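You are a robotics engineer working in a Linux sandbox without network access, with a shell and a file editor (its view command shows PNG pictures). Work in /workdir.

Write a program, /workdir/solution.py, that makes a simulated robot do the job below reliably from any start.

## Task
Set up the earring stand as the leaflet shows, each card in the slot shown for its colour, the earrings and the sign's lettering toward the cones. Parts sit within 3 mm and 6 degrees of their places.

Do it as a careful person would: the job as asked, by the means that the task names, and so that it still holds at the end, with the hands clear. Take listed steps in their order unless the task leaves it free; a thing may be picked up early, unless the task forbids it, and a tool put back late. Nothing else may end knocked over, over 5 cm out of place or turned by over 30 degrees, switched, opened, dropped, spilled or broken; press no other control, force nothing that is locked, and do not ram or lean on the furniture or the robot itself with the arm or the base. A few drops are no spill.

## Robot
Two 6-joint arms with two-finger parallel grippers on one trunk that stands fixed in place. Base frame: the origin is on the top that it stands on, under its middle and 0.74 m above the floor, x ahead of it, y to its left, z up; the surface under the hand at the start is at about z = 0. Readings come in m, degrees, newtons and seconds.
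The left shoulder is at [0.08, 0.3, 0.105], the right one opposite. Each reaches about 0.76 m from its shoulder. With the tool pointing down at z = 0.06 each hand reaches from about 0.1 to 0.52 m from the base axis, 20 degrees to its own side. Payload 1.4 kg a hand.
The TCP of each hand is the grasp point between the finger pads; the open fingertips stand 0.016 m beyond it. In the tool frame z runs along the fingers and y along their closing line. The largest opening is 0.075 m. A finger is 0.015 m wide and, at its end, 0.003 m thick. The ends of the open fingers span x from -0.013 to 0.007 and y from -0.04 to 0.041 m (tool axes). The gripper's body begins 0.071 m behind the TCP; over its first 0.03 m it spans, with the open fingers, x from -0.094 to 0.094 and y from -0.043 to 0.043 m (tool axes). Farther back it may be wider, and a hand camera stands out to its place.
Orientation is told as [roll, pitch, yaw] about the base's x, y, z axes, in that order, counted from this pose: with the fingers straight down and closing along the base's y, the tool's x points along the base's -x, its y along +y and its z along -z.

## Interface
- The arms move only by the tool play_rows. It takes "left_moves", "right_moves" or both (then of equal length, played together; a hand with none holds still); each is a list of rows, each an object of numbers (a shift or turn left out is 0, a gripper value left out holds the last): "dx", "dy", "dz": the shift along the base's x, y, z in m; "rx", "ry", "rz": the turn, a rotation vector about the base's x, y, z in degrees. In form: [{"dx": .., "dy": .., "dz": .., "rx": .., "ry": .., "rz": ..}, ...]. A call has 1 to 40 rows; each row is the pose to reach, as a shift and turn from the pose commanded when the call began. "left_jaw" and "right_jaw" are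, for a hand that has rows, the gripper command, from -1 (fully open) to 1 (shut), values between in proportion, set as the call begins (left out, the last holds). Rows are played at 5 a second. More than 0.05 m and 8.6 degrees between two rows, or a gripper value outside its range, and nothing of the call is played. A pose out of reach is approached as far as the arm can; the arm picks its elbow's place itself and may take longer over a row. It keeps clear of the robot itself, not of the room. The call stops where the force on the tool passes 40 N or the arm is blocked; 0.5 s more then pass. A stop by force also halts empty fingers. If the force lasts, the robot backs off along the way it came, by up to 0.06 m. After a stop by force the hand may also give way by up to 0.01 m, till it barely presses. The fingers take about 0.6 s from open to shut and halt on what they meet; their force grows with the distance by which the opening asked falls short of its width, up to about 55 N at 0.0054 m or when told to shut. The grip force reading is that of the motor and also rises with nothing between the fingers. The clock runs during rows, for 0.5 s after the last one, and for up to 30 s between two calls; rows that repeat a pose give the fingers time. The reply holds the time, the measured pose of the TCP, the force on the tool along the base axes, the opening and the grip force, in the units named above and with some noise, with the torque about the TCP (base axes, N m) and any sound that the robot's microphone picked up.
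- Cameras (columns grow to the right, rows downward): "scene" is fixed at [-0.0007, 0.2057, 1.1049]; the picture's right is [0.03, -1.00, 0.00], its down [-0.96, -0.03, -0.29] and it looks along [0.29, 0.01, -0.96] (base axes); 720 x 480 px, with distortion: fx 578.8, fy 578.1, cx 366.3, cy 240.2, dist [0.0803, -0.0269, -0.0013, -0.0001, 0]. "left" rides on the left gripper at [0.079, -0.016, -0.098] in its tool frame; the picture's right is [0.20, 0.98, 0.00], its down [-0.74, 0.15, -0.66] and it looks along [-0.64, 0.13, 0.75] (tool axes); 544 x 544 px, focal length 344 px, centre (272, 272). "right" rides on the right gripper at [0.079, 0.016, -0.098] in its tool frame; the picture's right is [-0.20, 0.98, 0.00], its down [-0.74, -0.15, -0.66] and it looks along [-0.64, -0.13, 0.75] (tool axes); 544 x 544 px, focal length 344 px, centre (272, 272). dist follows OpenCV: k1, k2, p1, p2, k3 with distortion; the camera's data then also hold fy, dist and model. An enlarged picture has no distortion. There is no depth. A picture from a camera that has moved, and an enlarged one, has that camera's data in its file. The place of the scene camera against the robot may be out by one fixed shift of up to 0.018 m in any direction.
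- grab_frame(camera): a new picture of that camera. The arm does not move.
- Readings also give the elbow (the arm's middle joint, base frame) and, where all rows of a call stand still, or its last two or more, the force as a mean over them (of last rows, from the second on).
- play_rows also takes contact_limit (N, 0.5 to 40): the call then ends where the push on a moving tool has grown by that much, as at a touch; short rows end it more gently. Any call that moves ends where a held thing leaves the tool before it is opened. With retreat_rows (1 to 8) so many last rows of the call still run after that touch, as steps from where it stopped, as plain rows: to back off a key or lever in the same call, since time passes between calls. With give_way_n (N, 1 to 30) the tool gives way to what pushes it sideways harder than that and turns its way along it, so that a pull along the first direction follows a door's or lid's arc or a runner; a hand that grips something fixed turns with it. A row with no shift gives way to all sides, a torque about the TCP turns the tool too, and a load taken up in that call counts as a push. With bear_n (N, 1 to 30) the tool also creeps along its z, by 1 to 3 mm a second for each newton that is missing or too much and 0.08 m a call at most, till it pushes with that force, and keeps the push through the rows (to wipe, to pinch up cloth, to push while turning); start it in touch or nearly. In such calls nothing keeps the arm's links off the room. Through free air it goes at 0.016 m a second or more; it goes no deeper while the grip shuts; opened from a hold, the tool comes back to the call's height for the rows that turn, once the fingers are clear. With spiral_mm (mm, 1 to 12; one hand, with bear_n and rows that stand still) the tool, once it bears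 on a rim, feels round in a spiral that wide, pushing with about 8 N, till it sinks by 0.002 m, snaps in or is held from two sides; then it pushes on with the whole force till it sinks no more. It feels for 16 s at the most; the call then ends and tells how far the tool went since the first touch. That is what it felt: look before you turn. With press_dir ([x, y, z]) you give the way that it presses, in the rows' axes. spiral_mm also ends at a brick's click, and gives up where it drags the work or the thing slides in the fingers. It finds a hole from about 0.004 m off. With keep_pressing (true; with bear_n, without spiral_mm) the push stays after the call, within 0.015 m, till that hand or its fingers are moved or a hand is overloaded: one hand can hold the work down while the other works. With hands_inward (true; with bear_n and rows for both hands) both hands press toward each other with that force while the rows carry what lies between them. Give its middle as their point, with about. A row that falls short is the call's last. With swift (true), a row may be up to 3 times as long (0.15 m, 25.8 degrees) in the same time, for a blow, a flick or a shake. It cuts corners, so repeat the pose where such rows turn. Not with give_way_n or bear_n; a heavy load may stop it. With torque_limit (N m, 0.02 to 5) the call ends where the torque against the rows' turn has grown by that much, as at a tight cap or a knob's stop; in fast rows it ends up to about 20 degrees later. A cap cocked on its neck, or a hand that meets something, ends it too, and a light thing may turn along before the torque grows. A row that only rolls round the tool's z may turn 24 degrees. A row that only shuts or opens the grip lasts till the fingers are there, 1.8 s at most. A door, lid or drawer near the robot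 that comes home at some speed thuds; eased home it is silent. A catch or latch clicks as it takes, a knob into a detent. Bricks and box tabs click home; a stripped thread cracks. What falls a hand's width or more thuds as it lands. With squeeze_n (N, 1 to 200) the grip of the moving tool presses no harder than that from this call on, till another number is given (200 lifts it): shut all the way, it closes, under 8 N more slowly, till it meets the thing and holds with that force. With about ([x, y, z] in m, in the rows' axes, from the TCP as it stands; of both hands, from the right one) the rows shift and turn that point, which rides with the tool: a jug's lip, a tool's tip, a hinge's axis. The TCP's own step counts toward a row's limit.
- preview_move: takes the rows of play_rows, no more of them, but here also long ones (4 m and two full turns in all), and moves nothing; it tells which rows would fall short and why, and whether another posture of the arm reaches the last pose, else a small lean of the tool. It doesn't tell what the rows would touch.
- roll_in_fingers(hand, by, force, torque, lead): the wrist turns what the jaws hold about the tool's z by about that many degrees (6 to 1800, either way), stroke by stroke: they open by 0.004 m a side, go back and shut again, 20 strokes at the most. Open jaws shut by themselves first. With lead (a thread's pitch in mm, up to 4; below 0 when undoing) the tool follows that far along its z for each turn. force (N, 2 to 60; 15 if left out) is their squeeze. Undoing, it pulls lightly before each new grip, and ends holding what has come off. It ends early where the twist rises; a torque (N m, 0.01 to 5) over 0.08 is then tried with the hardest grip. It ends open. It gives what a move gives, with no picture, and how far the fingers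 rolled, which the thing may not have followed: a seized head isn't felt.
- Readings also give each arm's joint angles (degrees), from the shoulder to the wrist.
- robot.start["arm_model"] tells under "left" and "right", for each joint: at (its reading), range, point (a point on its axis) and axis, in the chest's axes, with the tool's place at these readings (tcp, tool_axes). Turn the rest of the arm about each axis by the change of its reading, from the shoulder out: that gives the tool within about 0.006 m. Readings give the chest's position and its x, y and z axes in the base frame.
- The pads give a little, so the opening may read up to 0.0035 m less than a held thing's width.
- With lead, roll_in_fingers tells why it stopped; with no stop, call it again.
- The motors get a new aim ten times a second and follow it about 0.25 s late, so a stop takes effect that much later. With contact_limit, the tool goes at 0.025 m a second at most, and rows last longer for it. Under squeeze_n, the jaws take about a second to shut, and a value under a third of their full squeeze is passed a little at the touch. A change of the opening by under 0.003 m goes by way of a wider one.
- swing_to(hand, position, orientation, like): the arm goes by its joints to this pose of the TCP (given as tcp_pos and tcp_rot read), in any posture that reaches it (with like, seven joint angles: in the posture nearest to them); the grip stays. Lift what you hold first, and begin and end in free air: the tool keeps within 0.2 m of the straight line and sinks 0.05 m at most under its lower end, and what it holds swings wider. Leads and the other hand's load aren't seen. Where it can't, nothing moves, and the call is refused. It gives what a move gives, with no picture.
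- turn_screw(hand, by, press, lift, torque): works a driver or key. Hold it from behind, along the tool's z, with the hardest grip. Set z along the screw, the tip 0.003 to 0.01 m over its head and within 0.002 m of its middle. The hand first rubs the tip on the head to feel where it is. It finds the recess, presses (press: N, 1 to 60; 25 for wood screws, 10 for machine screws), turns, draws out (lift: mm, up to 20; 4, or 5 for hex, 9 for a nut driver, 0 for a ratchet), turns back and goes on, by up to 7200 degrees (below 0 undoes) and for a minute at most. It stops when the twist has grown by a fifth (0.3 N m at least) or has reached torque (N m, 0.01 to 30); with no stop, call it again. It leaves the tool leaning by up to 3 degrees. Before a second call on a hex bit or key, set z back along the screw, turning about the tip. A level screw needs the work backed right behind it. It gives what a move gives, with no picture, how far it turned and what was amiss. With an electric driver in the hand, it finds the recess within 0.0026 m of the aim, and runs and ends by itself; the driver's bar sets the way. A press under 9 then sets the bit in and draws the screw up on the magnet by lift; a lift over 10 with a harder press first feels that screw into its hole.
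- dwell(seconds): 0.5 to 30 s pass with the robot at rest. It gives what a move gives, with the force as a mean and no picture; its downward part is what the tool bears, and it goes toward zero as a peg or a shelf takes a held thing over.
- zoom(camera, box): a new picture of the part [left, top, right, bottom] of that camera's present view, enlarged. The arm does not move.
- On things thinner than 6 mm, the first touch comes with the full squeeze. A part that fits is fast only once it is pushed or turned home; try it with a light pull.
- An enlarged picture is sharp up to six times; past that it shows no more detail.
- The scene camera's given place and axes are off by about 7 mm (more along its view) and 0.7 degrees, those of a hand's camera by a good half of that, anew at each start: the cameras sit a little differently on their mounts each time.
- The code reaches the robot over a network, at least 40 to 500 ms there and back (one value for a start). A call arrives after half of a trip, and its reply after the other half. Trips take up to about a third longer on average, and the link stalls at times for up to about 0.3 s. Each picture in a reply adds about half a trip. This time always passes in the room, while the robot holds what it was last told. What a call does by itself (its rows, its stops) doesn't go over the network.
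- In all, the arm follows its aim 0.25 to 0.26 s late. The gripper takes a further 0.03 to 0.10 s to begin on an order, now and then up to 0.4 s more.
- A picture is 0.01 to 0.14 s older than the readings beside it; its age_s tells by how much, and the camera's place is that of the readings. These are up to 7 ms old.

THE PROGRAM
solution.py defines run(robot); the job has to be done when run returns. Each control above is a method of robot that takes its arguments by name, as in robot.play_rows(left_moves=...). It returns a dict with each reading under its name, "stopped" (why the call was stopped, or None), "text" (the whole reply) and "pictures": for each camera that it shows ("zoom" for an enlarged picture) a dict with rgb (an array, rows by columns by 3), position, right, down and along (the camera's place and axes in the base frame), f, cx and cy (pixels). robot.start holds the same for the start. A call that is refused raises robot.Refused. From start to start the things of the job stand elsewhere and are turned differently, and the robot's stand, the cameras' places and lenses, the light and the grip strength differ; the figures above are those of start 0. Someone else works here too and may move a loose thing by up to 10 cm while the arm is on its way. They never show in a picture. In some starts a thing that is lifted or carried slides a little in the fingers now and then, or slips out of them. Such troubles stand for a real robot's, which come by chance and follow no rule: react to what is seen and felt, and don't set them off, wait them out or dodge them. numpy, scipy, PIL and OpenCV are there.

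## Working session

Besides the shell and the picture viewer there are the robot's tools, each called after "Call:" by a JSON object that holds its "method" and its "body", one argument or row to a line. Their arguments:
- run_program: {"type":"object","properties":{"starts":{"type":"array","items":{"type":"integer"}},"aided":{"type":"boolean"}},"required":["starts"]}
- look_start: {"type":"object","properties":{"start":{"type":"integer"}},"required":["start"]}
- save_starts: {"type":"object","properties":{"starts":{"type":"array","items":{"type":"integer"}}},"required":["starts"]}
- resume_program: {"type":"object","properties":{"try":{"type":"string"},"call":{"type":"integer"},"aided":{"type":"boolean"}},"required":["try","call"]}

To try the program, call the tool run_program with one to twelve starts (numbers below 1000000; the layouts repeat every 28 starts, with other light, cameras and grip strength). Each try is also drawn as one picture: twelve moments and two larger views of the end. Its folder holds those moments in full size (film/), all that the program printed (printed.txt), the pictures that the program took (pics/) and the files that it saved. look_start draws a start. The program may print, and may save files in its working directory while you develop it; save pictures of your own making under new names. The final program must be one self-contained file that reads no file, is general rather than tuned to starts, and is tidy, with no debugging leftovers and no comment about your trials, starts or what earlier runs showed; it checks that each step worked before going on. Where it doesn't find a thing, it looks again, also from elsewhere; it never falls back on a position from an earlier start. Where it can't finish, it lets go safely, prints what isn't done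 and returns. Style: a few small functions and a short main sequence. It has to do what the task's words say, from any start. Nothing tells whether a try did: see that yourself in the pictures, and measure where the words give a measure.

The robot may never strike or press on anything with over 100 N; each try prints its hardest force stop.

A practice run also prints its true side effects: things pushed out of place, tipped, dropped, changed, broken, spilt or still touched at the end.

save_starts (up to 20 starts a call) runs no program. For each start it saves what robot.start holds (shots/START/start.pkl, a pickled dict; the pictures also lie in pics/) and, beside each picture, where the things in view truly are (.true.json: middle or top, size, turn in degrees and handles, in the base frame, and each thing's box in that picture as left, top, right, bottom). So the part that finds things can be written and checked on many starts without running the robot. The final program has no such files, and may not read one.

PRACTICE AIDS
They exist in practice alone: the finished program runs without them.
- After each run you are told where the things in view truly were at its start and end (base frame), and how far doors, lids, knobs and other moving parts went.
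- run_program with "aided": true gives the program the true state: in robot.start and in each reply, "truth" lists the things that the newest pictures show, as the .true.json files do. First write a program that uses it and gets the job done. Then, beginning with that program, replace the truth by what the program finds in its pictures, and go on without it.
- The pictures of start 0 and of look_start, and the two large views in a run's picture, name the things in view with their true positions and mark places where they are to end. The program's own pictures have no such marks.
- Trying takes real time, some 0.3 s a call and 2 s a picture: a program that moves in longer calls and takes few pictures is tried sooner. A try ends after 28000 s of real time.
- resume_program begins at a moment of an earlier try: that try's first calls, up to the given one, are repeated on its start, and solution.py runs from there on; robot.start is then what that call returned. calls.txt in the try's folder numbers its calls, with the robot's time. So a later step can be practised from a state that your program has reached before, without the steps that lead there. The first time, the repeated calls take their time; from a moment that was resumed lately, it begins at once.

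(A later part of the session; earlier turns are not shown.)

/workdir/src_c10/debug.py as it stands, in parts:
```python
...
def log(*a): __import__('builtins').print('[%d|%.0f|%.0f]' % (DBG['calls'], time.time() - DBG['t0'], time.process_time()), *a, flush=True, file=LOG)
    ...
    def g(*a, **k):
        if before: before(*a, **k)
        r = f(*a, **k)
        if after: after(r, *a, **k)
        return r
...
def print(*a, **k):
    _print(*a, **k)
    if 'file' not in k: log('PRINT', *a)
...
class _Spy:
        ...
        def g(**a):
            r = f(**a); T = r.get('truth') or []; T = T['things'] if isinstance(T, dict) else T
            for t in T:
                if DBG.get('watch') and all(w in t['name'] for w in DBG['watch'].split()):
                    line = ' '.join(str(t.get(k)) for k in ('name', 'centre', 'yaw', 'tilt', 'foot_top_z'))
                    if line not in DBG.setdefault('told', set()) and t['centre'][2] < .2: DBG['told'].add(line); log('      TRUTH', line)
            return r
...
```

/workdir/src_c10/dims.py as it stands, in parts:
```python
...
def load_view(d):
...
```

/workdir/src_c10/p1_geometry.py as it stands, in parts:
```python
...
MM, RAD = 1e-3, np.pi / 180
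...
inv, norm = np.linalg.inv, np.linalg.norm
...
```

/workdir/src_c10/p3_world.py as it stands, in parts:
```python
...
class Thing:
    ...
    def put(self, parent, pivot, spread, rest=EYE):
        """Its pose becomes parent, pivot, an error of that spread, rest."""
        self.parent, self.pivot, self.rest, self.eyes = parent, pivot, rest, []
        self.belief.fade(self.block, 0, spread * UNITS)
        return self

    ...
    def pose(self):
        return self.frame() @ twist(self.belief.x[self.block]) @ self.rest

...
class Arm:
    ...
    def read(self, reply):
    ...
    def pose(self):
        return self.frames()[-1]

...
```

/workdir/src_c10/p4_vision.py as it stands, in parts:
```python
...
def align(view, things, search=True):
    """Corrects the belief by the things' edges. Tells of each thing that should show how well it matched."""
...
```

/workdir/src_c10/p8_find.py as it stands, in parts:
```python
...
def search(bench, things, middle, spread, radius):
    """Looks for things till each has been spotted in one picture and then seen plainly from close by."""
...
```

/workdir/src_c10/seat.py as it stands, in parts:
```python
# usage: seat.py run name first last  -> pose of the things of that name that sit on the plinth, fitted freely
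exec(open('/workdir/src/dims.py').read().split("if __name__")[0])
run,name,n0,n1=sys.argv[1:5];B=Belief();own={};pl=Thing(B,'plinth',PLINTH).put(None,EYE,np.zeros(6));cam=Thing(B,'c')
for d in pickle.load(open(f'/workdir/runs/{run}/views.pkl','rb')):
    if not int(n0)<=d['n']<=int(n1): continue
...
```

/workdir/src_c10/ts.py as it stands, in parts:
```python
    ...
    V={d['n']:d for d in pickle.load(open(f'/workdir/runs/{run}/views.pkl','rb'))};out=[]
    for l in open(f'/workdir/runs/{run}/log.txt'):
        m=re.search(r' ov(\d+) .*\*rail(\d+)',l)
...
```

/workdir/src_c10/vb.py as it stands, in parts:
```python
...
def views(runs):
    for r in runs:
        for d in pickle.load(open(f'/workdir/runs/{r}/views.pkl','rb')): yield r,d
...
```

Call:
{"method": "run_program", "body": {
  "starts": [153,149,160,162,164,166,168,170,172,174,176,178]
}}

```text
start 153: the program ran to its end; ended at 1294 s after 572 calls; force stops 0; side effects: none; picture: runs/024_start153/film.png
truly, at the start (base frame, m): slate plinth middle [0.304, 0.24, 0.018], turned -90.0 degrees; stepped side middle [0.451, 0.635, 0.112], turned 1.0 degrees; slotted rail middle [0.607, 0.607, 0.013], turned 82.0 degrees; ring cone middle [0.137, 0.17, 0.027], turned 31.0 degrees; stepped side middle [0.454, 0.491, 0.112], turned 1.0 degrees; slotted rail middle [0.154, 0.462, 0.019], turned -160.0 degrees; ring cone middle [0.438, 0.101, 0.027], turned 31.0 degrees; red display card middle [0.408, -0.088, 0.044], turned -90.0 degrees; white display card middle [0.328, -0.144, 0.044], turned -90.0 degrees; green display card middle [0.408, 0.024, 0.044], turned -90.0 degrees; pink display card middle [0.328, -0.032, 0.044], turned -90.0 degrees; yellow display card middle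 [0.328, -0.088, 0.044], turned -90.0 degrees; blue display card middle [0.408, -0.144, 0.044], turned -90.0 degrees; orange display card middle [0.328, 0.024, 0.044], turned -90.0 degrees; black display card middle [0.408, -0.032, 0.044], turned -90.0 degrees; earring sign middle [0.383, 0.559, 0.033], turned -89.0 degrees
truly, at the end (base frame, m): slate plinth middle [0.304, 0.24, 0.018], turned -90.0 degrees; stepped side middle [0.327, 0.12, 0.107], turned -90.0 degrees; slotted rail middle [0.337, 0.24, 0.11], turned 90.0 degrees; ring cone middle [0.238, 0.184, 0.049], turned -67.0 degrees; stepped side middle [0.327, 0.36, 0.107], turned -90.0 degrees; slotted rail middle [0.289, 0.239, 0.06], turned 90.0 degrees; ring cone middle [0.238, 0.296, 0.049], turned 24.0 degrees; red display card middle [0.282, 0.323, 0.092], turned -90.0 degrees; white display card middle [0.282, 0.267, 0.093], turned -90.0 degrees; green display card middle [0.282, 0.212, 0.093], turned -90.0 degrees; pink display card middle [0.284, 0.155, 0.093], turned -90.0 degrees; yellow display card middle [0.336, 0.324, 0.143], turned -90.0 degrees; blue display card middle [0.331, 0.269, 0.143], turned -90.0 degrees; orange display card middle [0.33, 0.213, 0.143], turned -90.0 degrees; black display card middle [0.33, 0.156, 0.143], turned -90.0 degrees; earring sign middle [0.375, 0.24, 0.203], turned -90.0 degrees
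Looking elsewhere: the left arm was stopped: out of reach
Trying again: the cone isn't where it was
The stand is set up.

start 149: the program ran to its end; ended at 928 s after 445 calls; force stops 0; side effects: none; picture: runs/024_start149/film.png
truly, at the start (base frame, m): slate plinth middle [0.294, 0.043, 0.018], turned -92.0 degrees; stepped side middle [0.447, 0.43, 0.112], turned 0.0 degrees; slotted rail middle [0.309, 0.355, 0.022], turned -90.0 degrees; ring cone middle [0.155, -0.084, 0.027], turned 11.0 degrees; stepped side middle [0.447, 0.286, 0.112], turned 0.0 degrees; slotted rail middle [0.192, 0.347, 0.019], turned 79.0 degrees; ring cone middle [0.461, -0.146, 0.036], turned 123.0 degrees; red display card middle [0.408, -0.288, 0.044], turned -90.0 degrees; white display card middle [0.328, -0.344, 0.044], turned -90.0 degrees; green display card middle [0.408, -0.176, 0.044], turned -90.0 degrees; pink display card middle [0.328, -0.232, 0.044], turned -90.0 degrees; yellow display card middle [0.328, -0.288, 0.044], turned -90.0 degrees; blue display card middle [0.408, -0.344, 0.044], turned -90.0 degrees; orange display card middle [0.328, -0.176, 0.044], turned -90.0 degrees; black display card middle [0.408, -0.232, 0.044], turned -90.0 degrees; earring sign middle [0.377, 0.355, 0.033], turned -90.0 degrees
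truly, at the end (base frame, m): slate plinth middle [0.294, 0.043, 0.018], turned -92.0 degrees; stepped side middle [0.322, 0.162, 0.107], turned -92.0 degrees; slotted rail middle [0.279, 0.043, 0.06], turned 87.0 degrees; ring cone middle [0.225, -0.01, 0.049], turned -29.0 degrees; stepped side middle [0.311, -0.078, 0.107], turned -93.0 degrees; slotted rail middle [0.326, 0.042, 0.11], turned -93.0 degrees; ring cone middle [0.231, 0.102, 0.049], turned -3.0 degrees; red display card middle [0.276, 0.127, 0.092], turned -93.0 degrees; white display card middle [0.274, 0.071, 0.093], turned -93.0 degrees; green display card middle [0.271, 0.015, 0.093], turned -93.0 degrees; pink display card middle [0.271, -0.04, 0.093], turned -93.0 degrees; yellow display card middle [0.323, 0.125, 0.143], turned -93.0 degrees; blue display card middle [0.321, 0.07, 0.143], turned -93.0 degrees; orange display card middle [0.319, 0.014, 0.143], turned -93.0 degrees; black display card middle [0.317, -0.041, 0.143], turned -93.0 degrees; earring sign middle [0.365, 0.04, 0.203], turned -93.0 degrees
The stand is set up.

start 160: the program ran to its end; ended at 1089 s after 553 calls; force stops 0; side effects: none; picture: runs/024_start160/film.png
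truly, at the start (base frame, m): slate plinth middle [0.339, 0.293, 0.018], turned -179.0 degrees; stepped side middle [0.447, 0.63, 0.112], turned 0.0 degrees; slotted rail middle [0.284, 0.54, 0.022], turned -88.0 degrees; ring cone middle [0.127, -0.117, 0.027], turned 152.0 degrees; stepped side middle [0.447, 0.486, 0.112], turned 0.0 degrees; slotted rail middle [0.134, 0.487, 0.013], turned 96.0 degrees; ring cone middle [0.429, 0.164, 0.027], turned 61.0 degrees; red display card middle [0.408, -0.088, 0.044], turned -90.0 degrees; white display card middle [0.328, -0.144, 0.044], turned -90.0 degrees; green display card middle [0.408, 0.024, 0.044], turned -90.0 degrees; pink display card middle [0.328, -0.032, 0.044], turned -90.0 degrees; yellow display card middle [0.328, -0.088, 0.044], turned -90.0 degrees; blue display card middle [0.408, -0.144, 0.044], turned -90.0 degrees; orange display card middle [0.328, 0.024, 0.044], turned -90.0 degrees; black display card middle [0.408, -0.032, 0.044], turned -90.0 degrees; earring sign middle [0.377, 0.555, 0.033], turned -90.0 degrees
truly, at the end (base frame, m): slate plinth middle [0.339, 0.293, 0.018], turned -179.0 degrees; stepped side middle [0.22, 0.268, 0.107], turned -179.0 degrees; slotted rail middle [0.338, 0.308, 0.06], turned -179.0 degrees; ring cone middle [0.393, 0.361, 0.049], turned -98.0 degrees; stepped side middle [0.46, 0.273, 0.107], turned -179.0 degrees; slotted rail middle [0.34, 0.261, 0.11], turned 1.0 degrees; ring cone middle [0.281, 0.357, 0.049], turned -80.0 degrees; red display card middle [0.422, 0.316, 0.093], turned -179.0 degrees; white display card middle [0.366, 0.315, 0.093], turned -179.0 degrees; green display card middle [0.311, 0.312, 0.093], turned -179.0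 degrees; pink display card middle [0.254, 0.313, 0.093], turned -179.0 degrees; yellow display card middle [0.424, 0.268, 0.143], turned -179.0 degrees; blue display card middle [0.368, 0.268, 0.143], turned -179.0 degrees; orange display card middle [0.312, 0.265, 0.143], turned -179.0 degrees; black display card middle [0.256, 0.265, 0.143], turned -179.0 degrees; earring sign middle [0.34, 0.222, 0.203], turned -179.0 degrees
The stand is set up.

start 162: the program ran to its end; ended at 845 s after 469 calls; force stops 0; side effects: none; picture: runs/024_start162/film.png
truly, at the start (base frame, m): slate plinth middle [0.236, -0.057, 0.018], turned 84.0 degrees; stepped side middle [0.45, 0.333, 0.112], turned -3.0 degrees; slotted rail middle [0.318, 0.371, 0.022], turned -108.0 degrees; ring cone middle [0.408, -0.048, 0.027], turned 56.0 degrees; stepped side middle [0.442, 0.189, 0.112], turned -3.0 degrees; slotted rail middle [0.186, 0.303, 0.019], turned 75.0 degrees; ring cone middle [0.142, -0.451, 0.027], turned 37.0 degrees; red display card middle [0.408, -0.388, 0.044], turned -90.0 degrees; white display card middle [0.328, -0.444, 0.044], turned -90.0 degrees; green display card middle [0.408, -0.276, 0.044], turned -90.0 degrees; pink display card middle [0.328, -0.332, 0.044], turned -90.0 degrees; yellow display card middle [0.328, -0.388, 0.044], turned -90.0 degrees; blue display card middle [0.408, -0.444, 0.044], turned -90.0 degrees; orange display card middle [0.328, -0.276, 0.044], turned -90.0 degrees; black display card middle [0.408, -0.332, 0.044], turned -90.0 degrees; earring sign middle [0.376, 0.261, 0.033], turned -93.0 degrees
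truly, at the end (base frame, m): slate plinth middle [0.236, -0.057, 0.018], turned 84.0 degrees; stepped side middle [0.2, -0.173, 0.107], turned 84.0 degrees; slotted rail middle [0.251, -0.059, 0.06], turned 84.0 degrees; ring cone middle [0.307, -0.008, 0.049], turned 31.0 degrees; stepped side middle [0.226, 0.065, 0.107], turned 84.0 degrees; slotted rail middle [0.203, -0.053, 0.11], turned -96.0 degrees; ring cone middle [0.295, -0.12, 0.049], turned 68.0 degrees; red display card middle [0.246, -0.143, 0.093], turned 84.0 degrees; white display card middle [0.254, -0.087, 0.093], turned 84.0 degrees; green display card middle [0.26, -0.031, 0.093], turned 84.0 degrees; pink display card middle [0.265, 0.024, 0.093], turned 83.0 degrees; yellow display card middle [0.2, -0.137, 0.143], turned 84.0 degrees; blue display card middle [0.206, -0.082, 0.143], turned 84.0 degrees; orange display card middle [0.212, -0.026, 0.143], turned 84.0 degrees; black display card middle [0.217, 0.03, 0.143], turned 84.0 degrees; earring sign middle [0.165, -0.049, 0.203], turned 84.0 degrees
Trying again: the right arm was stopped: out of reach
The stand is set up.

start 164: the program ran to its end; ended at 983 s after 491 calls; force stops 0; side effects: none; picture: runs/024_start164/film.png
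truly, at the start (base frame, m): slate plinth middle [0.291, 0.247, 0.018], turned -91.0 degrees; stepped side middle [0.459, 0.641, 0.112], turned -1.0 degrees; slotted rail middle [0.063, 0.493, 0.013], turned 114.0 degrees; ring cone middle [0.225, -0.011, 0.036], turned 54.0 degrees; stepped side middle [0.456, 0.497, 0.112], turned -1.0 degrees; slotted rail middle [0.251, 0.571, 0.022], turned -91.0 degrees; ring cone middle [0.276, -0.026, 0.036], turned -110.0 degrees; white display card middle [0.334, -0.146, 0.044], turned -93.0 degrees; green display card middle [0.423, 0.018, 0.044], turned -93.0 degrees; pink display card middle [0.34, -0.034, 0.044], turned -93.0 degrees; blue display card middle [0.414, -0.15, 0.044], turned -93.0 degrees; orange display card middle [0.343, 0.022, 0.044], turned -93.0 degrees; earring sign middle [0.387, 0.567, 0.033], turned -91.0 degrees; earring stand leaflet middle [0.618, 0.243, 0.133], turned -91.0 degrees; purple display cloth middle [0.386, -0.501, 0.016]; card board middle [0.35, -0.062, 0.012], turned -93.0 degrees
truly, at the end (base frame, m): slate plinth middle [0.291, 0.247, 0.018], turned -91.0 degrees; stepped side middle [0.31, 0.126, 0.107], turned -91.0 degrees; slotted rail middle [0.276, 0.248, 0.06], turned -92.0 degrees; ring cone middle [0.226, 0.304, 0.049], turned 164.0 degrees; stepped side middle [0.317, 0.366, 0.107], turned -91.0 degrees; slotted rail middle [0.324, 0.247, 0.11], turned 88.0 degrees; ring cone middle [0.223, 0.192, 0.049], turned 81.0 degrees; red display card middle [0.272, 0.332, 0.092], turned -92.0 degrees; white display card middle [0.27, 0.277, 0.093], turned -92.0 degrees; green display card middle [0.269, 0.219, 0.093], turned -92.0 degrees; pink display card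 middle [0.267, 0.163, 0.093], turned -92.0 degrees; yellow display card middle [0.325, 0.331, 0.143], turned -92.0 degrees; blue display card middle [0.318, 0.275, 0.143], turned -92.0 degrees; orange display card middle [0.317, 0.219, 0.143], turned -92.0 degrees; black display card middle [0.315, 0.162, 0.143], turned -92.0 degrees; earring sign middle [0.361, 0.245, 0.203], turned -92.0 degrees
The stand is set up.

start 166: the program ran to its end; ended at 1248 s after 536 calls; force stops 0; side effects: none; picture: runs/024_start166/film.png
truly, at the start (base frame, m): slate plinth middle [0.262, 0.116, 0.018], turned -18.0 degrees; stepped side middle [0.447, 0.534, 0.112], turned 0.0 degrees; slotted rail middle [0.538, 0.547, 0.013], turned 86.0 degrees; ring cone middle [0.273, -0.161, 0.036], turned -127.0 degrees; stepped side middle [0.448, 0.39, 0.112], turned 0.0 degrees; slotted rail middle [0.28, 0.402, 0.022], turned -79.0 degrees; ring cone middle [0.284, -0.235, 0.036], turned 16.0 degrees; red display card middle [0.408, -0.188, 0.044], turned -90.0 degrees; white display card middle [0.328, -0.244, 0.044], turned -90.0 degrees; green display card middle [0.408, -0.076, 0.044], turned -90.0 degrees; pink display card middle [0.328, -0.132, 0.044], turned -90.0 degrees; yellow display card middle [0.328, -0.188, 0.044], turned -90.0 degrees; blue display card middle [0.408, -0.244, 0.044], turned -90.0 degrees; orange display card middle [0.328, -0.076, 0.044], turned -90.0 degrees; black display card middle [0.408, -0.132, 0.044], turned -90.0 degrees; earring sign middle [0.378, 0.459, 0.033], turned -90.0 degrees
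truly, at the end (base frame, m): slate plinth middle [0.262, 0.116, 0.018], turned -18.0 degrees; stepped side middle [0.155, 0.176, 0.107], turned -18.0 degrees; slotted rail middle [0.257, 0.102, 0.06], turned -18.0 degrees; ring cone middle [0.294, 0.036, 0.049], turned 171.0 degrees; stepped side middle [0.383, 0.101, 0.107], turned -18.0 degrees; slotted rail middle [0.273, 0.148, 0.11], turned 162.0 degrees; ring cone middle [0.189, 0.07, 0.049], turned -77.0 degrees; red display card middle [0.176, 0.122, 0.093], turned -18.0 degrees; white display card middle [0.228, 0.105, 0.092], turned -18.0 degrees; green display card middle [0.281, 0.087, 0.092], turned -18.0 degrees; pink display card middle [0.335, 0.07, 0.092], turned -18.0 degrees; yellow display card middle [0.19, 0.168, 0.143], turned -18.0 degrees; blue display card middle [0.244, 0.15, 0.143], turned -18.0 degrees; orange display card middle [0.297, 0.134, 0.143], turned -18.0 degrees; black display card middle [0.35, 0.117, 0.143], turned -18.0 degrees; earring sign middle [0.284, 0.184, 0.203], turned -18.0 degrees
The stand is set up.

start 168: the program ran to its end; ended at 1048 s after 513 calls; force stops 0; side effects: none; picture: runs/024_start168/film.png
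truly, at the start (base frame, m): slate plinth middle [0.305, 0.239, 0.018], turned -94.0 degrees; stepped side middle [0.454, 0.626, 0.112], turned 0.0 degrees; slotted rail middle [0.116, 0.53, 0.013], turned -80.0 degrees; ring cone middle [0.363, -0.127, 0.036], turned -8.0 degrees; stepped side middle [0.455, 0.482, 0.112], turned 0.0 degrees; slotted rail middle [0.308, 0.551, 0.022], turned 110.0 degrees; ring cone middle [0.409, -0.238, 0.027], turned -119.0 degrees; red display card middle [0.408, -0.088, 0.044], turned -90.0 degrees; white display card middle [0.328, -0.144, 0.044], turned -90.0 degrees; green display card middle [0.408, 0.024, 0.044], turned -90.0 degrees; pink display card middle [0.328, -0.032, 0.044], turned -90.0 degrees; yellow display card middle [0.328, -0.088, 0.044], turned -90.0 degrees; blue display card middle [0.408, -0.144, 0.044], turned -90.0 degrees; orange display card middle [0.328, 0.024, 0.044], turned -90.0 degrees; black display card middle [0.408, -0.032, 0.044], turned -90.0 degrees; earring sign middle [0.385, 0.551, 0.033], turned -90.0 degrees
truly, at the end (base frame, m): slate plinth middle [0.306, 0.239, 0.018], turned -94.0 degrees; stepped side middle [0.319, 0.118, 0.107], turned -94.0 degrees; slotted rail middle [0.291, 0.24, 0.06], turned -94.0 degrees; ring cone middle [0.236, 0.189, 0.049], turned -5.0 degrees; stepped side middle [0.338, 0.357, 0.107], turned -94.0 degrees; slotted rail middle [0.339, 0.237, 0.11], turned 86.0 degrees; ring cone middle [0.244, 0.301, 0.049], turned -118.0 degrees; red display card middle [0.291, 0.324, 0.093], turned -94.0 degrees; white display card middle [0.286, 0.269, 0.092], turned -94.0 degrees; green display card middle [0.282, 0.213, 0.093], turned -94.0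 degrees; pink display card middle [0.278, 0.157, 0.093], turned -94.0 degrees; yellow display card middle [0.344, 0.321, 0.143], turned -94.0 degrees; blue display card middle [0.334, 0.266, 0.143], turned -94.0 degrees; orange display card middle [0.33, 0.211, 0.143], turned -94.0 degrees; black display card middle [0.326, 0.155, 0.143], turned -94.0 degrees; earring sign middle [0.377, 0.234, 0.203], turned -94.0 degrees
Trying again: the goal is out of reach
The stand is set up.

start 170: the program ran to its end; ended at 1456 s after 633 calls; force stops 0; side effects: none; picture: runs/024_start170/film.png
truly, at the start (base frame, m): slate plinth middle [0.282, 0.216, 0.018], turned 18.0 degrees; stepped side middle [0.452, 0.616, 0.112], turned -4.0 degrees; slotted rail middle [0.284, 0.581, 0.022], turned 84.0 degrees; ring cone middle [0.144, -0.158, 0.01], turned 54.0 degrees; stepped side middle [0.442, 0.472, 0.112], turned -4.0 degrees; slotted rail middle [0.242, 0.556, 0.022], turned -94.0 degrees; red display card middle [0.408, -0.088, 0.044], turned -90.0 degrees; white display card middle [0.328, -0.144, 0.044], turned -90.0 degrees; green display card middle [0.408, 0.024, 0.044], turned -90.0 degrees; pink display card middle [0.328, -0.032, 0.044], turned -90.0 degrees; yellow display card middle [0.328, -0.088, 0.044], turned -90.0 degrees; blue display card middle [0.408, -0.144, 0.044], turned -90.0 degrees; orange display card middle [0.328, 0.024, 0.044], turned -90.0 degrees; black display card middle [0.408, -0.032, 0.044], turned -90.0 degrees; earring sign middle [0.377, 0.546, 0.033], turned -94.0 degrees; earring stand leaflet middle [0.604, 0.222, 0.133], turned -90.0 degrees
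truly, at the end (base frame, m): slate plinth middle [0.282, 0.216, 0.018], turned 18.0 degrees; stepped side middle [0.389, 0.275, 0.107], turned 18.0 degrees; slotted rail middle [0.272, 0.248, 0.11], turned 18.0 degrees; ring cone middle [0.355, 0.171, 0.049], turned -175.0 degrees; stepped side middle [0.161, 0.202, 0.107], turned 18.0 degrees; slotted rail middle [0.287, 0.203, 0.06], turned -162.0 degrees; ring cone middle [0.249, 0.137, 0.049], turned -103.0 degrees; red display card middle [0.209, 0.171, 0.092], turned 18.0 degrees; white display card middle [0.263, 0.188, 0.093], turned 18.0 degrees; green display card middle [0.316, 0.205, 0.093], turned 18.0 degrees; pink display card middle [0.369, 0.222, 0.093], turned 18.0 degrees; yellow display card middle [0.195, 0.216, 0.143], turned 18.0 degrees; blue display card middle [0.247, 0.233, 0.143], turned 18.0 degrees; orange display card middle [0.3, 0.252, 0.143], turned 18.0 degrees; earring sign middle [0.26, 0.284, 0.203], turned 18.0 degrees; purple display cloth middle [0.386, -0.501, 0.016]
Trying again: no free way was found
Trying again: the left arm was stopped: out of reach
Trying again: the left arm was stopped: out of reach
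Trying again: the left arm was stopped: out of reach
Trying again: the left arm was stopped: out of reach
Trying again: the left arm was stopped: out of reach
Trying again: the left arm was stopped: out of reach
The stand is set up.

start 172: the program ran to its end; ended at 1117 s after 553 calls; force stops 0; side effects: none; picture: runs/024_start172/film.png
truly, at the start (base frame, m): slate plinth middle [0.332, 0.171, 0.018], turned -166.0 degrees; stepped side middle [0.4, 0.571, 0.112], turned 7.0 degrees; slotted rail middle [0.495, 0.529, 0.013], turned -82.0 degrees; ring cone middle [0.223, -0.166, 0.036], turned 19.0 degrees; stepped side middle [0.419, 0.428, 0.112], turned 7.0 degrees; slotted rail middle [0.198, 0.532, 0.022], turned -117.0 degrees; ring cone middle [0.276, 0.003, 0.027], turned 11.0 degrees; red display card middle [0.408, -0.188, 0.044], turned -90.0 degrees; white display card middle [0.328, -0.244, 0.044], turned -90.0 degrees; green display card middle [0.408, -0.076, 0.044], turned -90.0 degrees; pink display card middle [0.328, -0.132, 0.044], turned -90.0 degrees; yellow display card middle [0.328, -0.188, 0.044], turned -90.0 degrees; blue display card middle [0.408, -0.244, 0.044], turned -90.0 degrees; orange display card middle [0.328, -0.076, 0.044], turned -90.0 degrees; black display card middle [0.408, -0.132, 0.044], turned -90.0 degrees; earring sign middle [0.34, 0.488, 0.033], turned -83.0 degrees
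truly, at the end (base frame, m): slate plinth middle [0.332, 0.171, 0.018], turned -166.0 degrees; stepped side middle [0.222, 0.119, 0.107], turned -166.0 degrees; slotted rail middle [0.34, 0.139, 0.11], turned -166.0 degrees; ring cone middle [0.262, 0.221, 0.049], turned -92.0 degrees; stepped side middle [0.454, 0.178, 0.107], turned -166.0 degrees; slotted rail middle [0.329, 0.186, 0.06], turned -166.0 degrees; ring cone middle [0.37, 0.249, 0.049], turned -122.0 degrees; red display card middle [0.408, 0.213, 0.093], turned -166.0 degrees; white display card middle [0.355, 0.198, 0.093], turned -166.0 degrees; green display card middle [0.3, 0.185, 0.093], turned -166.0 degrees; pink display card middle [0.247, 0.17, 0.093], turned -166.0 degrees; yellow display card middle [0.42, 0.164, 0.143], turned -166.0 degrees; blue display card middle [0.366, 0.147, 0.143], turned -166.0 degrees; orange display card middle [0.311, 0.138, 0.143], turned -166.0 degrees; black display card middle [0.257, 0.124, 0.143], turned -166.0 degrees; earring sign middle [0.349, 0.102, 0.203], turned -166.0 degrees
Trying again: the rail doesn't sit in its place
Trying again: the goal is blocked
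Trying again: the right arm was stopped: stopped in row 9 (right hand): the held thing left the tool; the commanded pose is now the measured one
The stand is set up.

start 174: the program ran to its end; ended at 983 s after 508 calls; force stops 0; side effects: none; picture: runs/024_start174/film.png
truly, at the start (base frame, m): slate plinth middle [0.239, 0.047, 0.018], turned -175.0 degrees; stepped side middle [0.447, 0.43, 0.112], turned 0.0 degrees; slotted rail middle [0.309, 0.355, 0.022], turned -90.0 degrees; ring cone middle [0.456, -0.339, 0.036], turned 25.0 degrees; stepped side middle [0.447, 0.286, 0.112], turned 0.0 degrees; slotted rail middle [0.241, 0.355, 0.022], turned -90.0 degrees; ring cone middle [0.577, -0.22, 0.027], turned -103.0 degrees; red display card middle [0.408, -0.288, 0.044], turned -90.0 degrees; white display card middle [0.328, -0.344, 0.044], turned -90.0 degrees; green display card middle [0.408, -0.176, 0.044], turned -90.0 degrees; pink display card middle [0.328, -0.232, 0.044], turned -90.0 degrees; yellow display card middle [0.328, -0.288, 0.044], turned -90.0 degrees; blue display card middle [0.408, -0.344, 0.044], turned -90.0 degrees; orange display card middle [0.328, -0.176, 0.044], turned -90.0 degrees; black display card middle [0.408, -0.232, 0.044], turned -90.0 degrees; earring sign middle [0.377, 0.355, 0.033], turned -90.0 degrees
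truly, at the end (base frame, m): slate plinth middle [0.239, 0.047, 0.018], turned -175.0 degrees; stepped side middle [0.122, 0.013, 0.107], turned -175.0 degrees; slotted rail middle [0.242, 0.015, 0.11], turned -175.0 degrees; stepped side middle [0.361, 0.035, 0.107], turned -175.0 degrees; slotted rail middle [0.238, 0.062, 0.06], turned -175.0 degrees; ring cone middle [0.288, 0.119, 0.049], turned 169.0 degrees; red display card middle [0.322, 0.075, 0.093], turned -175.0 degrees; white display card middle [0.266, 0.071, 0.093], turned -175.0 degrees; green display card middle [0.21, 0.065, 0.093], turned -175.0 degrees; yellow display card middle [0.325, 0.029, 0.143], turned -175.0 degrees; blue display card middle [0.27, 0.024, 0.143], turned -175.0 degrees; orange display card middle [0.213, 0.018, 0.143], turned -175.0 degrees; black display card middle [0.157, 0.013, 0.143], turned -175.0 degrees; earring sign middle [0.246, -0.024, 0.203], turned -175.0 degrees; card board middle [0.339, -0.26, 0.012], turned -90.0 degrees; purple display cloth middle [0.386, -0.701, 0.016]
Trying again: the goal is blocked
The stand is set up.

start 176: the program ran to its end; ended at 1558 s after 647 calls; force stops 0; side effects: none; picture: runs/024_start176/film.png
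truly, at the start (base frame, m): slate plinth middle [0.34, 0.235, 0.018], turned 180.0 degrees; stepped side middle [0.446, 0.656, 0.112], turned 2.0 degrees; slotted rail middle [0.122, 0.527, 0.013], turned 95.0 degrees; ring cone middle [0.167, -0.056, 0.027], turned 1.0 degrees; stepped side middle [0.45, 0.512, 0.112], turned 2.0 degrees; slotted rail middle [0.281, 0.554, 0.022], turned -60.0 degrees; ring cone middle [0.368, -0.13, 0.036], turned 56.0 degrees; red display card middle [0.408, -0.088, 0.044], turned -90.0 degrees; white display card middle [0.328, -0.144, 0.044], turned -90.0 degrees; green display card middle [0.408, 0.024, 0.044], turned -90.0 degrees; pink display card middle [0.328, -0.032, 0.044], turned -90.0 degrees; yellow display card middle [0.328, -0.088, 0.044], turned -90.0 degrees; blue display card middle [0.408, -0.144, 0.044], turned -90.0 degrees; orange display card middle [0.328, 0.024, 0.044], turned -90.0 degrees; black display card middle [0.408, -0.032, 0.044], turned -90.0 degrees; earring sign middle [0.378, 0.579, 0.033], turned -88.0 degrees
truly, at the end (base frame, m): slate plinth middle [0.34, 0.235, 0.018], turned 180.0 degrees; stepped side middle [0.46, 0.212, 0.107], turned 180.0 degrees; slotted rail middle [0.34, 0.25, 0.06], turned 0.0 degrees; ring cone middle [0.396, 0.301, 0.049], turned 67.0 degrees; stepped side middle [0.22, 0.213, 0.107], turned 180.0 degrees; slotted rail middle [0.34, 0.203, 0.11], turned 0.0 degrees; ring cone middle [0.285, 0.301, 0.049], turned 8.0 degrees; red display card middle [0.424, 0.256, 0.092], turned 180.0 degrees; white display card middle [0.369, 0.255, 0.093], turned 180.0 degrees; green display card middle [0.313, 0.257, 0.093], turned 180.0 degrees; pink display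 card middle [0.257, 0.252, 0.093], turned 180.0 degrees; yellow display card middle [0.424, 0.208, 0.143], turned 180.0 degrees; blue display card middle [0.369, 0.209, 0.143], turned 180.0 degrees; orange display card middle [0.312, 0.209, 0.143], turned 180.0 degrees; black display card middle [0.256, 0.21, 0.143], turned 180.0 degrees; earring sign middle [0.34, 0.164, 0.203], turned 180.0 degrees
Trying again: the rail isn't where it was
Trying again: the left arm was stopped: stopped in row 15 (left hand): the held thing left the tool; the commanded pose is now the measured one
The stand is set up.

start 178: the program ran to its end; ended at 1261 s after 558 calls; force stops 0; side effects: none; picture: runs/024_start178/film.png
truly, at the start (base frame, m): slate plinth middle [0.344, 0.003, 0.018], turned -5.0 degrees; stepped side middle [0.444, 0.437, 0.112], turned -1.0 degrees; slotted rail middle [0.557, 0.41, 0.013], turned 97.0 degrees; ring cone middle [0.257, -0.288, 0.036], turned -132.0 degrees; stepped side middle [0.441, 0.293, 0.112], turned -1.0 degrees; slotted rail middle [0.256, 0.292, 0.022], turned 65.0 degrees; ring cone middle [0.524, -0.265, 0.027], turned -86.0 degrees; red display card middle [0.408, -0.288, 0.044], turned -90.0 degrees; white display card middle [0.328, -0.344, 0.044], turned -90.0 degrees; green display card middle [0.408, -0.176, 0.044], turned -90.0 degrees; pink display card middle [0.328, -0.232, 0.044], turned -90.0 degrees; yellow display card middle [0.328, -0.288, 0.044], turned -90.0 degrees; blue display card middle [0.408, -0.344, 0.044], turned -90.0 degrees; orange display card middle [0.328, -0.176, 0.044], turned -90.0 degrees; black display card middle [0.408, -0.232, 0.044], turned -90.0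 degrees; earring sign middle [0.372, 0.363, 0.033], turned -91.0 degrees
truly, at the end (base frame, m): slate plinth middle [0.344, 0.003, 0.018], turned -5.0 degrees; stepped side middle [0.466, 0.016, 0.107], turned -5.0 degrees; slotted rail middle [0.347, 0.036, 0.11], turned -5.0 degrees; ring cone middle [0.283, -0.058, 0.049], turned -52.0 degrees; stepped side middle [0.226, 0.035, 0.107], turned -5.0 degrees; slotted rail middle [0.343, -0.013, 0.06], turned -5.0 degrees; ring cone middle [0.394, -0.068, 0.049], turned 101.0 degrees; red display card middle [0.258, -0.012, 0.093], turned -5.0 degrees; white display card middle [0.315, -0.016, 0.093], turned -5.0 degrees; green display card middle [0.37, -0.022, 0.093], turned -5.0 degrees; pink display card middle [0.426, -0.026, 0.093], turned -5.0 degrees; yellow display card middle [0.262, 0.036, 0.143], turned -5.0 degrees; blue display card middle [0.318, 0.031, 0.143], turned -5.0 degrees; orange display card middle [0.374, 0.027, 0.143], turned -5.0 degrees; black display card middle [0.429, 0.022, 0.143], turned -5.0 degrees; earring sign middle [0.35, 0.073, 0.203], turned -5.0 degrees
Trying again: the right arm was stopped: stopped in row 12 (right hand): the held thing left the tool; the commanded pose is now the measured one
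Trying again: the pink card didn't go in
Trying again: the goal is out of reach
Trying again: the pink card isn't where it was
Trying again: the goal is out of reach
The stand is set up.
```

```bash
cd /workdir/runs; ls 024_start170 | grep -v "^ov"; grep -h "TRUTH.*card" */log.txt | grep -E ", 0\.(09[23]|14[23])\]" | sed -E 's/.*\] (-?[0-9.]+) ([0-9]+) \[.*/\2/' | sort -n | uniq -c; python - <<'E'
import json
d=json.load(open([f for f in __import__('glob').glob('/workdir/shots/0/**/*.true.json',recursive=True)][0]))
T=d['things'] if isinstance(d,dict) else d
print([t for t in T if 'red' in t['name']][:1], [k for k in d] if isinstance(d,dict) else '')
E
```

```text
calls.txt
film
film.png
log.txt
pics
printed.txt
solution.py
views.pkl
     12 0
     22 1
      3 2
      4 3
     19 4
      8 5
     25 6
      1 7
      1 55
      1 62
      1 66
      1 67
      1 93
      1 108
[{'name': 'red display card', 'centre': [0.408, -0.088, 0.044], 'size': [0.048, 0.009, 0.064], 'yaw': -90.0, 'tilt': 4, 'foot_top_z': [0.012, 0.076], 'box': [507, 186, 540, 198]}] ['time_s', 'things']
```

View /workdir/runs/024_start170/film.png

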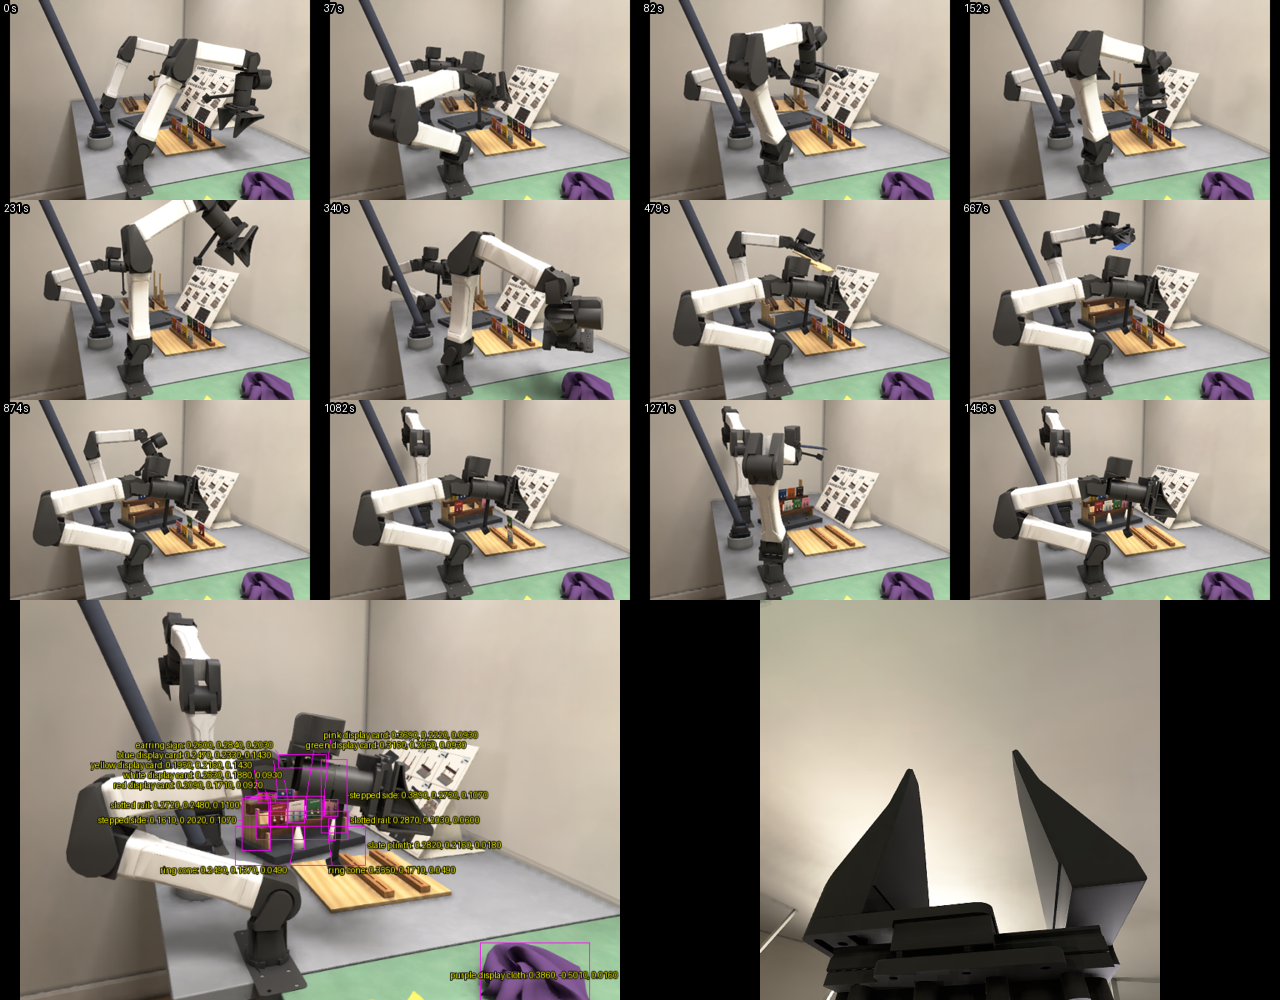

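```bash
cd /workdir/src; export OMP_NUM_THREADS=1; cat > lean.py <<'E'
# final lean of cards, refitted from the review views: lean.py runs...
__name__='x';exec(open('/workdir/src/dims.py').read())
import re
for run in sys.argv[1:]:
    V=pickle.load(open(f'/workdir/runs/{run}/views.pkl','rb'));L=open(f'/workdir/runs/{run}/log.txt').read()
    ns=[int(n) for n in re.findall(r' ov(\d+) ',L[L.rindex('REVIEW'):])];R={}
    for d in [d for d in V if d['n'] in ns]:
        v=load_view(d);P=[t for t in v.things if t.name=='plinth'][0].pose()
        for t in v.things:
            if t.name.endswith(' card') or t.name=='sign':
                t.put(None,t.pose(),np.array([.5,.4,.2,2,.3,.5]));m=align(v,[t]).get(t,0);X=inv(P)@t.pose()
                sd=np.sqrt(v.camera.belief.cov[t.block,t.block][3,3])/RAD
                if m>.7: R.setdefault(t.name[:3],[]).append((np.degrees(np.arcsin(X[2,1])),1/sd**2))
    print(run[-3:],len(ns),' '.join('%s %.1f(%.1f)'%(k,np.average(np.array(r)[:,0],weights=np.array(r)[:,1]),np.std(np.array(r)[:,0])) for k,r in R.items()),flush=True)
E
python lean.py $(cd ../runs; ls -d 024*)
```

```text
149 6 sig 0.6(0.3) yel 6.9(0.4) blu 5.4(0.2) ora 5.7(0.6) bla 3.9(0.2) red 5.1(0.6) whi 4.5(0.2) gre 3.6(1.4) pin 0.4(0.5)
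153 3 sig 0.8(0.2) yel -5.5(0.1) blu 4.3(0.1) ora 6.3(0.0) bla 5.9(0.1) red 5.9(0.1) whi 5.7(0.0) pin 1.2(0.1) gre 6.7(0.0)
160 7 sig 0.5(0.4) blu 5.7(0.5) ora 1.6(0.7) red 3.7(1.1) whi 3.3(0.1) gre 1.9(0.6) yel 3.2(0.6) bla 6.0(0.3) pin 5.7(0.1)
162 5 sig 0.2(0.7) yel 5.6(0.7) blu 4.6(0.9) ora 5.7(0.9) bla 1.2(0.5) red 0.2(0.8) gre 4.2(1.1) whi 5.9(0.2) pin 0.7(0.8)
164 5 sig 1.7(0.9) blu 6.1(0.3) ora 6.6(0.5) bla 6.0(0.1) whi 4.9(0.4) gre 4.8(0.5) pin 5.8(0.2) yel -6.0(0.5) red 5.9(1.4)
166 4 yel 6.4(0.5) blu 6.0(0.2) ora 2.3(1.2) red 3.8(0.4) whi 5.6(0.2) gre 5.1(0.9) pin 5.1(0.3) sig 1.5(0.0) bla 1.0(0.0)
168 7 sig 0.7(0.7) yel -5.1(0.6) blu 5.2(0.8) ora 5.7(1.3) bla 5.4(1.2) red 4.5(0.8) whi 5.3(1.1) gre 5.3(0.7) pin 4.9(0.4)
170 3 red 5.7(0.8) whi 5.1(0.1) gre 6.5(0.6) sig 1.1(0.2) yel 4.5(0.0) blu 5.8(0.0) ora 1.7(0.2) bla 1.5(0.0) pin 4.9(0.1)
172 4 sig 0.3(0.8) blu -5.9(0.3) ora 6.2(0.8) bla 4.3(0.5) red 6.1(0.9) whi 1.9(0.6) gre 6.8(0.5) pin 0.3(0.2) yel 1.3(0.4)
174 4 sig -0.6(0.0) yel 5.2(0.8) blu 5.9(0.5) ora 5.9(1.4) bla 6.1(0.6) red 2.5(0.4) whi 3.7(0.7) gre 1.6(1.9) pin 0.4(0.0)
176 3 sig -0.2(0.5) yel 4.4(0.6) blu 5.6(0.4) ora 6.5(0.5) bla 6.3(0.2) pin -6.2(0.3) red 7.1(0.0) whi 0.4(0.1) gre 6.5(0.8)
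178 4 sig 0.7(0.6) yel 5.8(1.2) blu 6.2(0.5) ora 4.9(0.7) bla 5.5(0.6) red 6.0(1.1) whi 2.0(0.2) gre 5.4(1.1) pin 4.7(0.1)
```

```bash
cd /workdir/src; export OMP_NUM_THREADS=1; python lean.py $(cd ../runs; ls -d 024*) > /tmp/lean.txt; cat > rl.py <<'E'
import re,sys,numpy as np
fin={l.split()[0]:dict(re.findall(r'(\w{3}) (-?[\d.]+)\(',l)) for l in open('/tmp/lean.txt')}
def rel(l): return np.array(re.search(r'rel \[(.*?)\]',l)[1].split(),float)
rows=[]
for s in fin:
    L=open(f'/workdir/runs/{sys.argv[1]}_start{s}/log.txt').read().split('\n')
    for i,l in enumerate(L):
        m=re.search(r'TAKE \w+ card (\w)\w+ at \[(.*?)\] z \[(.*?)\]',l)
        if m: g=m
        m=re.search(r'INSERT (\w+) card',l)
        if not m: continue
        j=next(j for j in range(i,len(L)) if 'jaws' in L[j] or 'PRINT' in L[j])
        if 'PRINT' in L[j]: continue
        k=next(k for k in range(j,len(L)) if ' ov' in L[k])
        try: turn=-rel(L[j+1])[3];a=rel(L[j-1]);b=rel(L[k])
        except Exception: continue
        rows.append((float(fin[s].get(m[1][:3],99)),'%s %s g(%.0f,%.0f) op%.0f held y%.1f z%.1f l%.1f after %.1f'%(s,m[1][:3],*np.array(g[2].split(),float)[[0,2]],float(re.search(r'op (\S+)',L[j-2])[1]),a[1],a[2],a[3]+turn,b[3]+turn)))
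for r in sorted(rows)[::2]: print(*r)
E
python rl.py 024
```

```text
-6.2 176 pin g(-0,66) op47 held y0.2 z0.0 l0.2 after -6.1
-5.9 172 blu g(0,62) op1 held y-0.5 z0.2 l-4.0 after -5.5
-5.1 168 yel g(-0,56) op47 held y1.3 z0.5 l-3.4 after -5.8
0.3 172 pin g(0,62) op1 held y-0.5 z-0.1 l-0.2 after 0.0
0.4 174 pin g(0,62) op1 held y-0.3 z0.6 l-0.5 after 0.3
0.7 162 pin g(0,62) op0 held y-0.2 z1.3 l-0.2 after 0.5
1.2 153 pin g(16,62) op1 held y-0.4 z1.5 l0.3 after 0.6
1.3 172 yel g(0,62) op1 held y-0.6 z-0.2 l-0.1 after 0.8
1.6 160 ora g(0,62) op1 held y-0.4 z0.8 l0.0 after 1.0
1.7 170 ora g(0,62) op0 held y-0.1 z-0.2 l0.2 after 0.3
1.9 172 whi g(0,62) op0 held y-0.1 z0.9 l-0.2 after 2.0
2.3 166 ora g(0,62) op1 held y-0.2 z0.1 l-0.2 after -0.4
3.2 160 yel g(16,62) op0 held y0.5 z1.7 l-0.1 after 0.4
3.6 149 gre g(0,62) op0 held y0.3 z-0.6 l0.0 after 0.8
3.7 174 whi g(0,62) op1 held y0.0 z-1.4 l-0.2 after 2.4
3.9 149 bla g(0,62) op0 held y0.5 z-1.8 l3.8 after 3.2
4.3 153 blu g(0,62) op0 held y-0.2 z0.2 l-0.2 after 1.7
4.4 176 yel g(16,62) op1 held y0.1 z0.1 l-0.1 after 0.0
4.5 168 red g(-0,66) op47 held y0.4 z-0.3 l0.4 after 1.0
4.6 162 blu g(0,62) op1 held y-0.2 z-0.0 l0.0 after -0.1
4.8 164 gre g(0,62) op1 held y0.3 z0.9 l0.5 after 4.5
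4.9 168 pin g(16,62) op0 held y0.1 z-0.3 l0.2 after 4.1
4.9 178 ora g(0,62) op1 held y-0.3 z0.5 l0.0 after 2.5
5.1 166 gre g(0,62) op0 held y0.1 z0.8 l4.6 after 3.9
5.1 170 whi g(0,62) op0 held y0.3 z0.1 l4.1 after 3.9
5.2 174 yel g(0,62) op1 held y0.0 z0.7 l-0.3 after 3.0
5.3 168 whi g(22,57) op0 held y0.7 z-0.0 l4.3 after 4.5
5.4 168 bla g(0,62) op1 held y0.2 z0.1 l3.9 after 4.5
5.5 178 bla g(0,62) op0 held y0.3 z0.4 l4.3 after 4.3
5.6 166 whi g(22,57) op1 held y0.5 z-0.3 l4.0 after 5.5
5.7 149 ora g(0,62) op1 held y-0.1 z0.0 l0.1 after 0.8
5.7 160 blu g(0,62) op1 held y0.1 z1.3 l0.1 after 3.5
5.7 162 ora g(0,62) op0 held y0.1 z-0.5 l-0.3 after 4.0
5.7 170 red g(16,62) op1 held y0.9 z0.2 l4.3 after 4.7
5.8 170 blu g(-0,46) op47 held y2.2 z0.0 l0.7 after 2.6
5.9 153 bla g(0,62) op1 held y0.5 z0.3 l4.6 after 5.3
5.9 162 whi g(0,62) op0 held y0.4 z-0.4 l-0.2 after 5.7
5.9 174 blu g(0,62) op1 held y0.3 z0.4 l0.0 after -0.0
6.0 160 bla g(-22,57) op1 held y0.2 z0.3 l0.4 after -6.8
6.0 166 blu g(22,57) op1 held y0.4 z0.5 l-0.2 after 4.2
6.1 164 blu g(0,62) op1 held y0.2 z1.1 l0.0 after 5.5
6.1 174 bla g(-16,62) op1 held y0.4 z0.5 l4.3 after 0.0
6.2 178 blu g(0,62) op1 held y0.6 z-0.0 l4.2 after 5.0
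6.3 176 bla g(0,62) op1 held y0.1 z2.2 l4.4 after 6.0
6.5 170 gre g(0,62) op0 held y0.2 z1.1 l-0.2 after -0.0
6.5 176 ora g(16,62) op1 held y0.7 z0.3 l0.1 after 5.1
6.7 153 gre g(0,62) op0 held y0.1 z1.2 l4.3 after 5.2
6.9 149 yel g(0,62) op1 held y0.3 z0.4 l3.9 after 0.0
```

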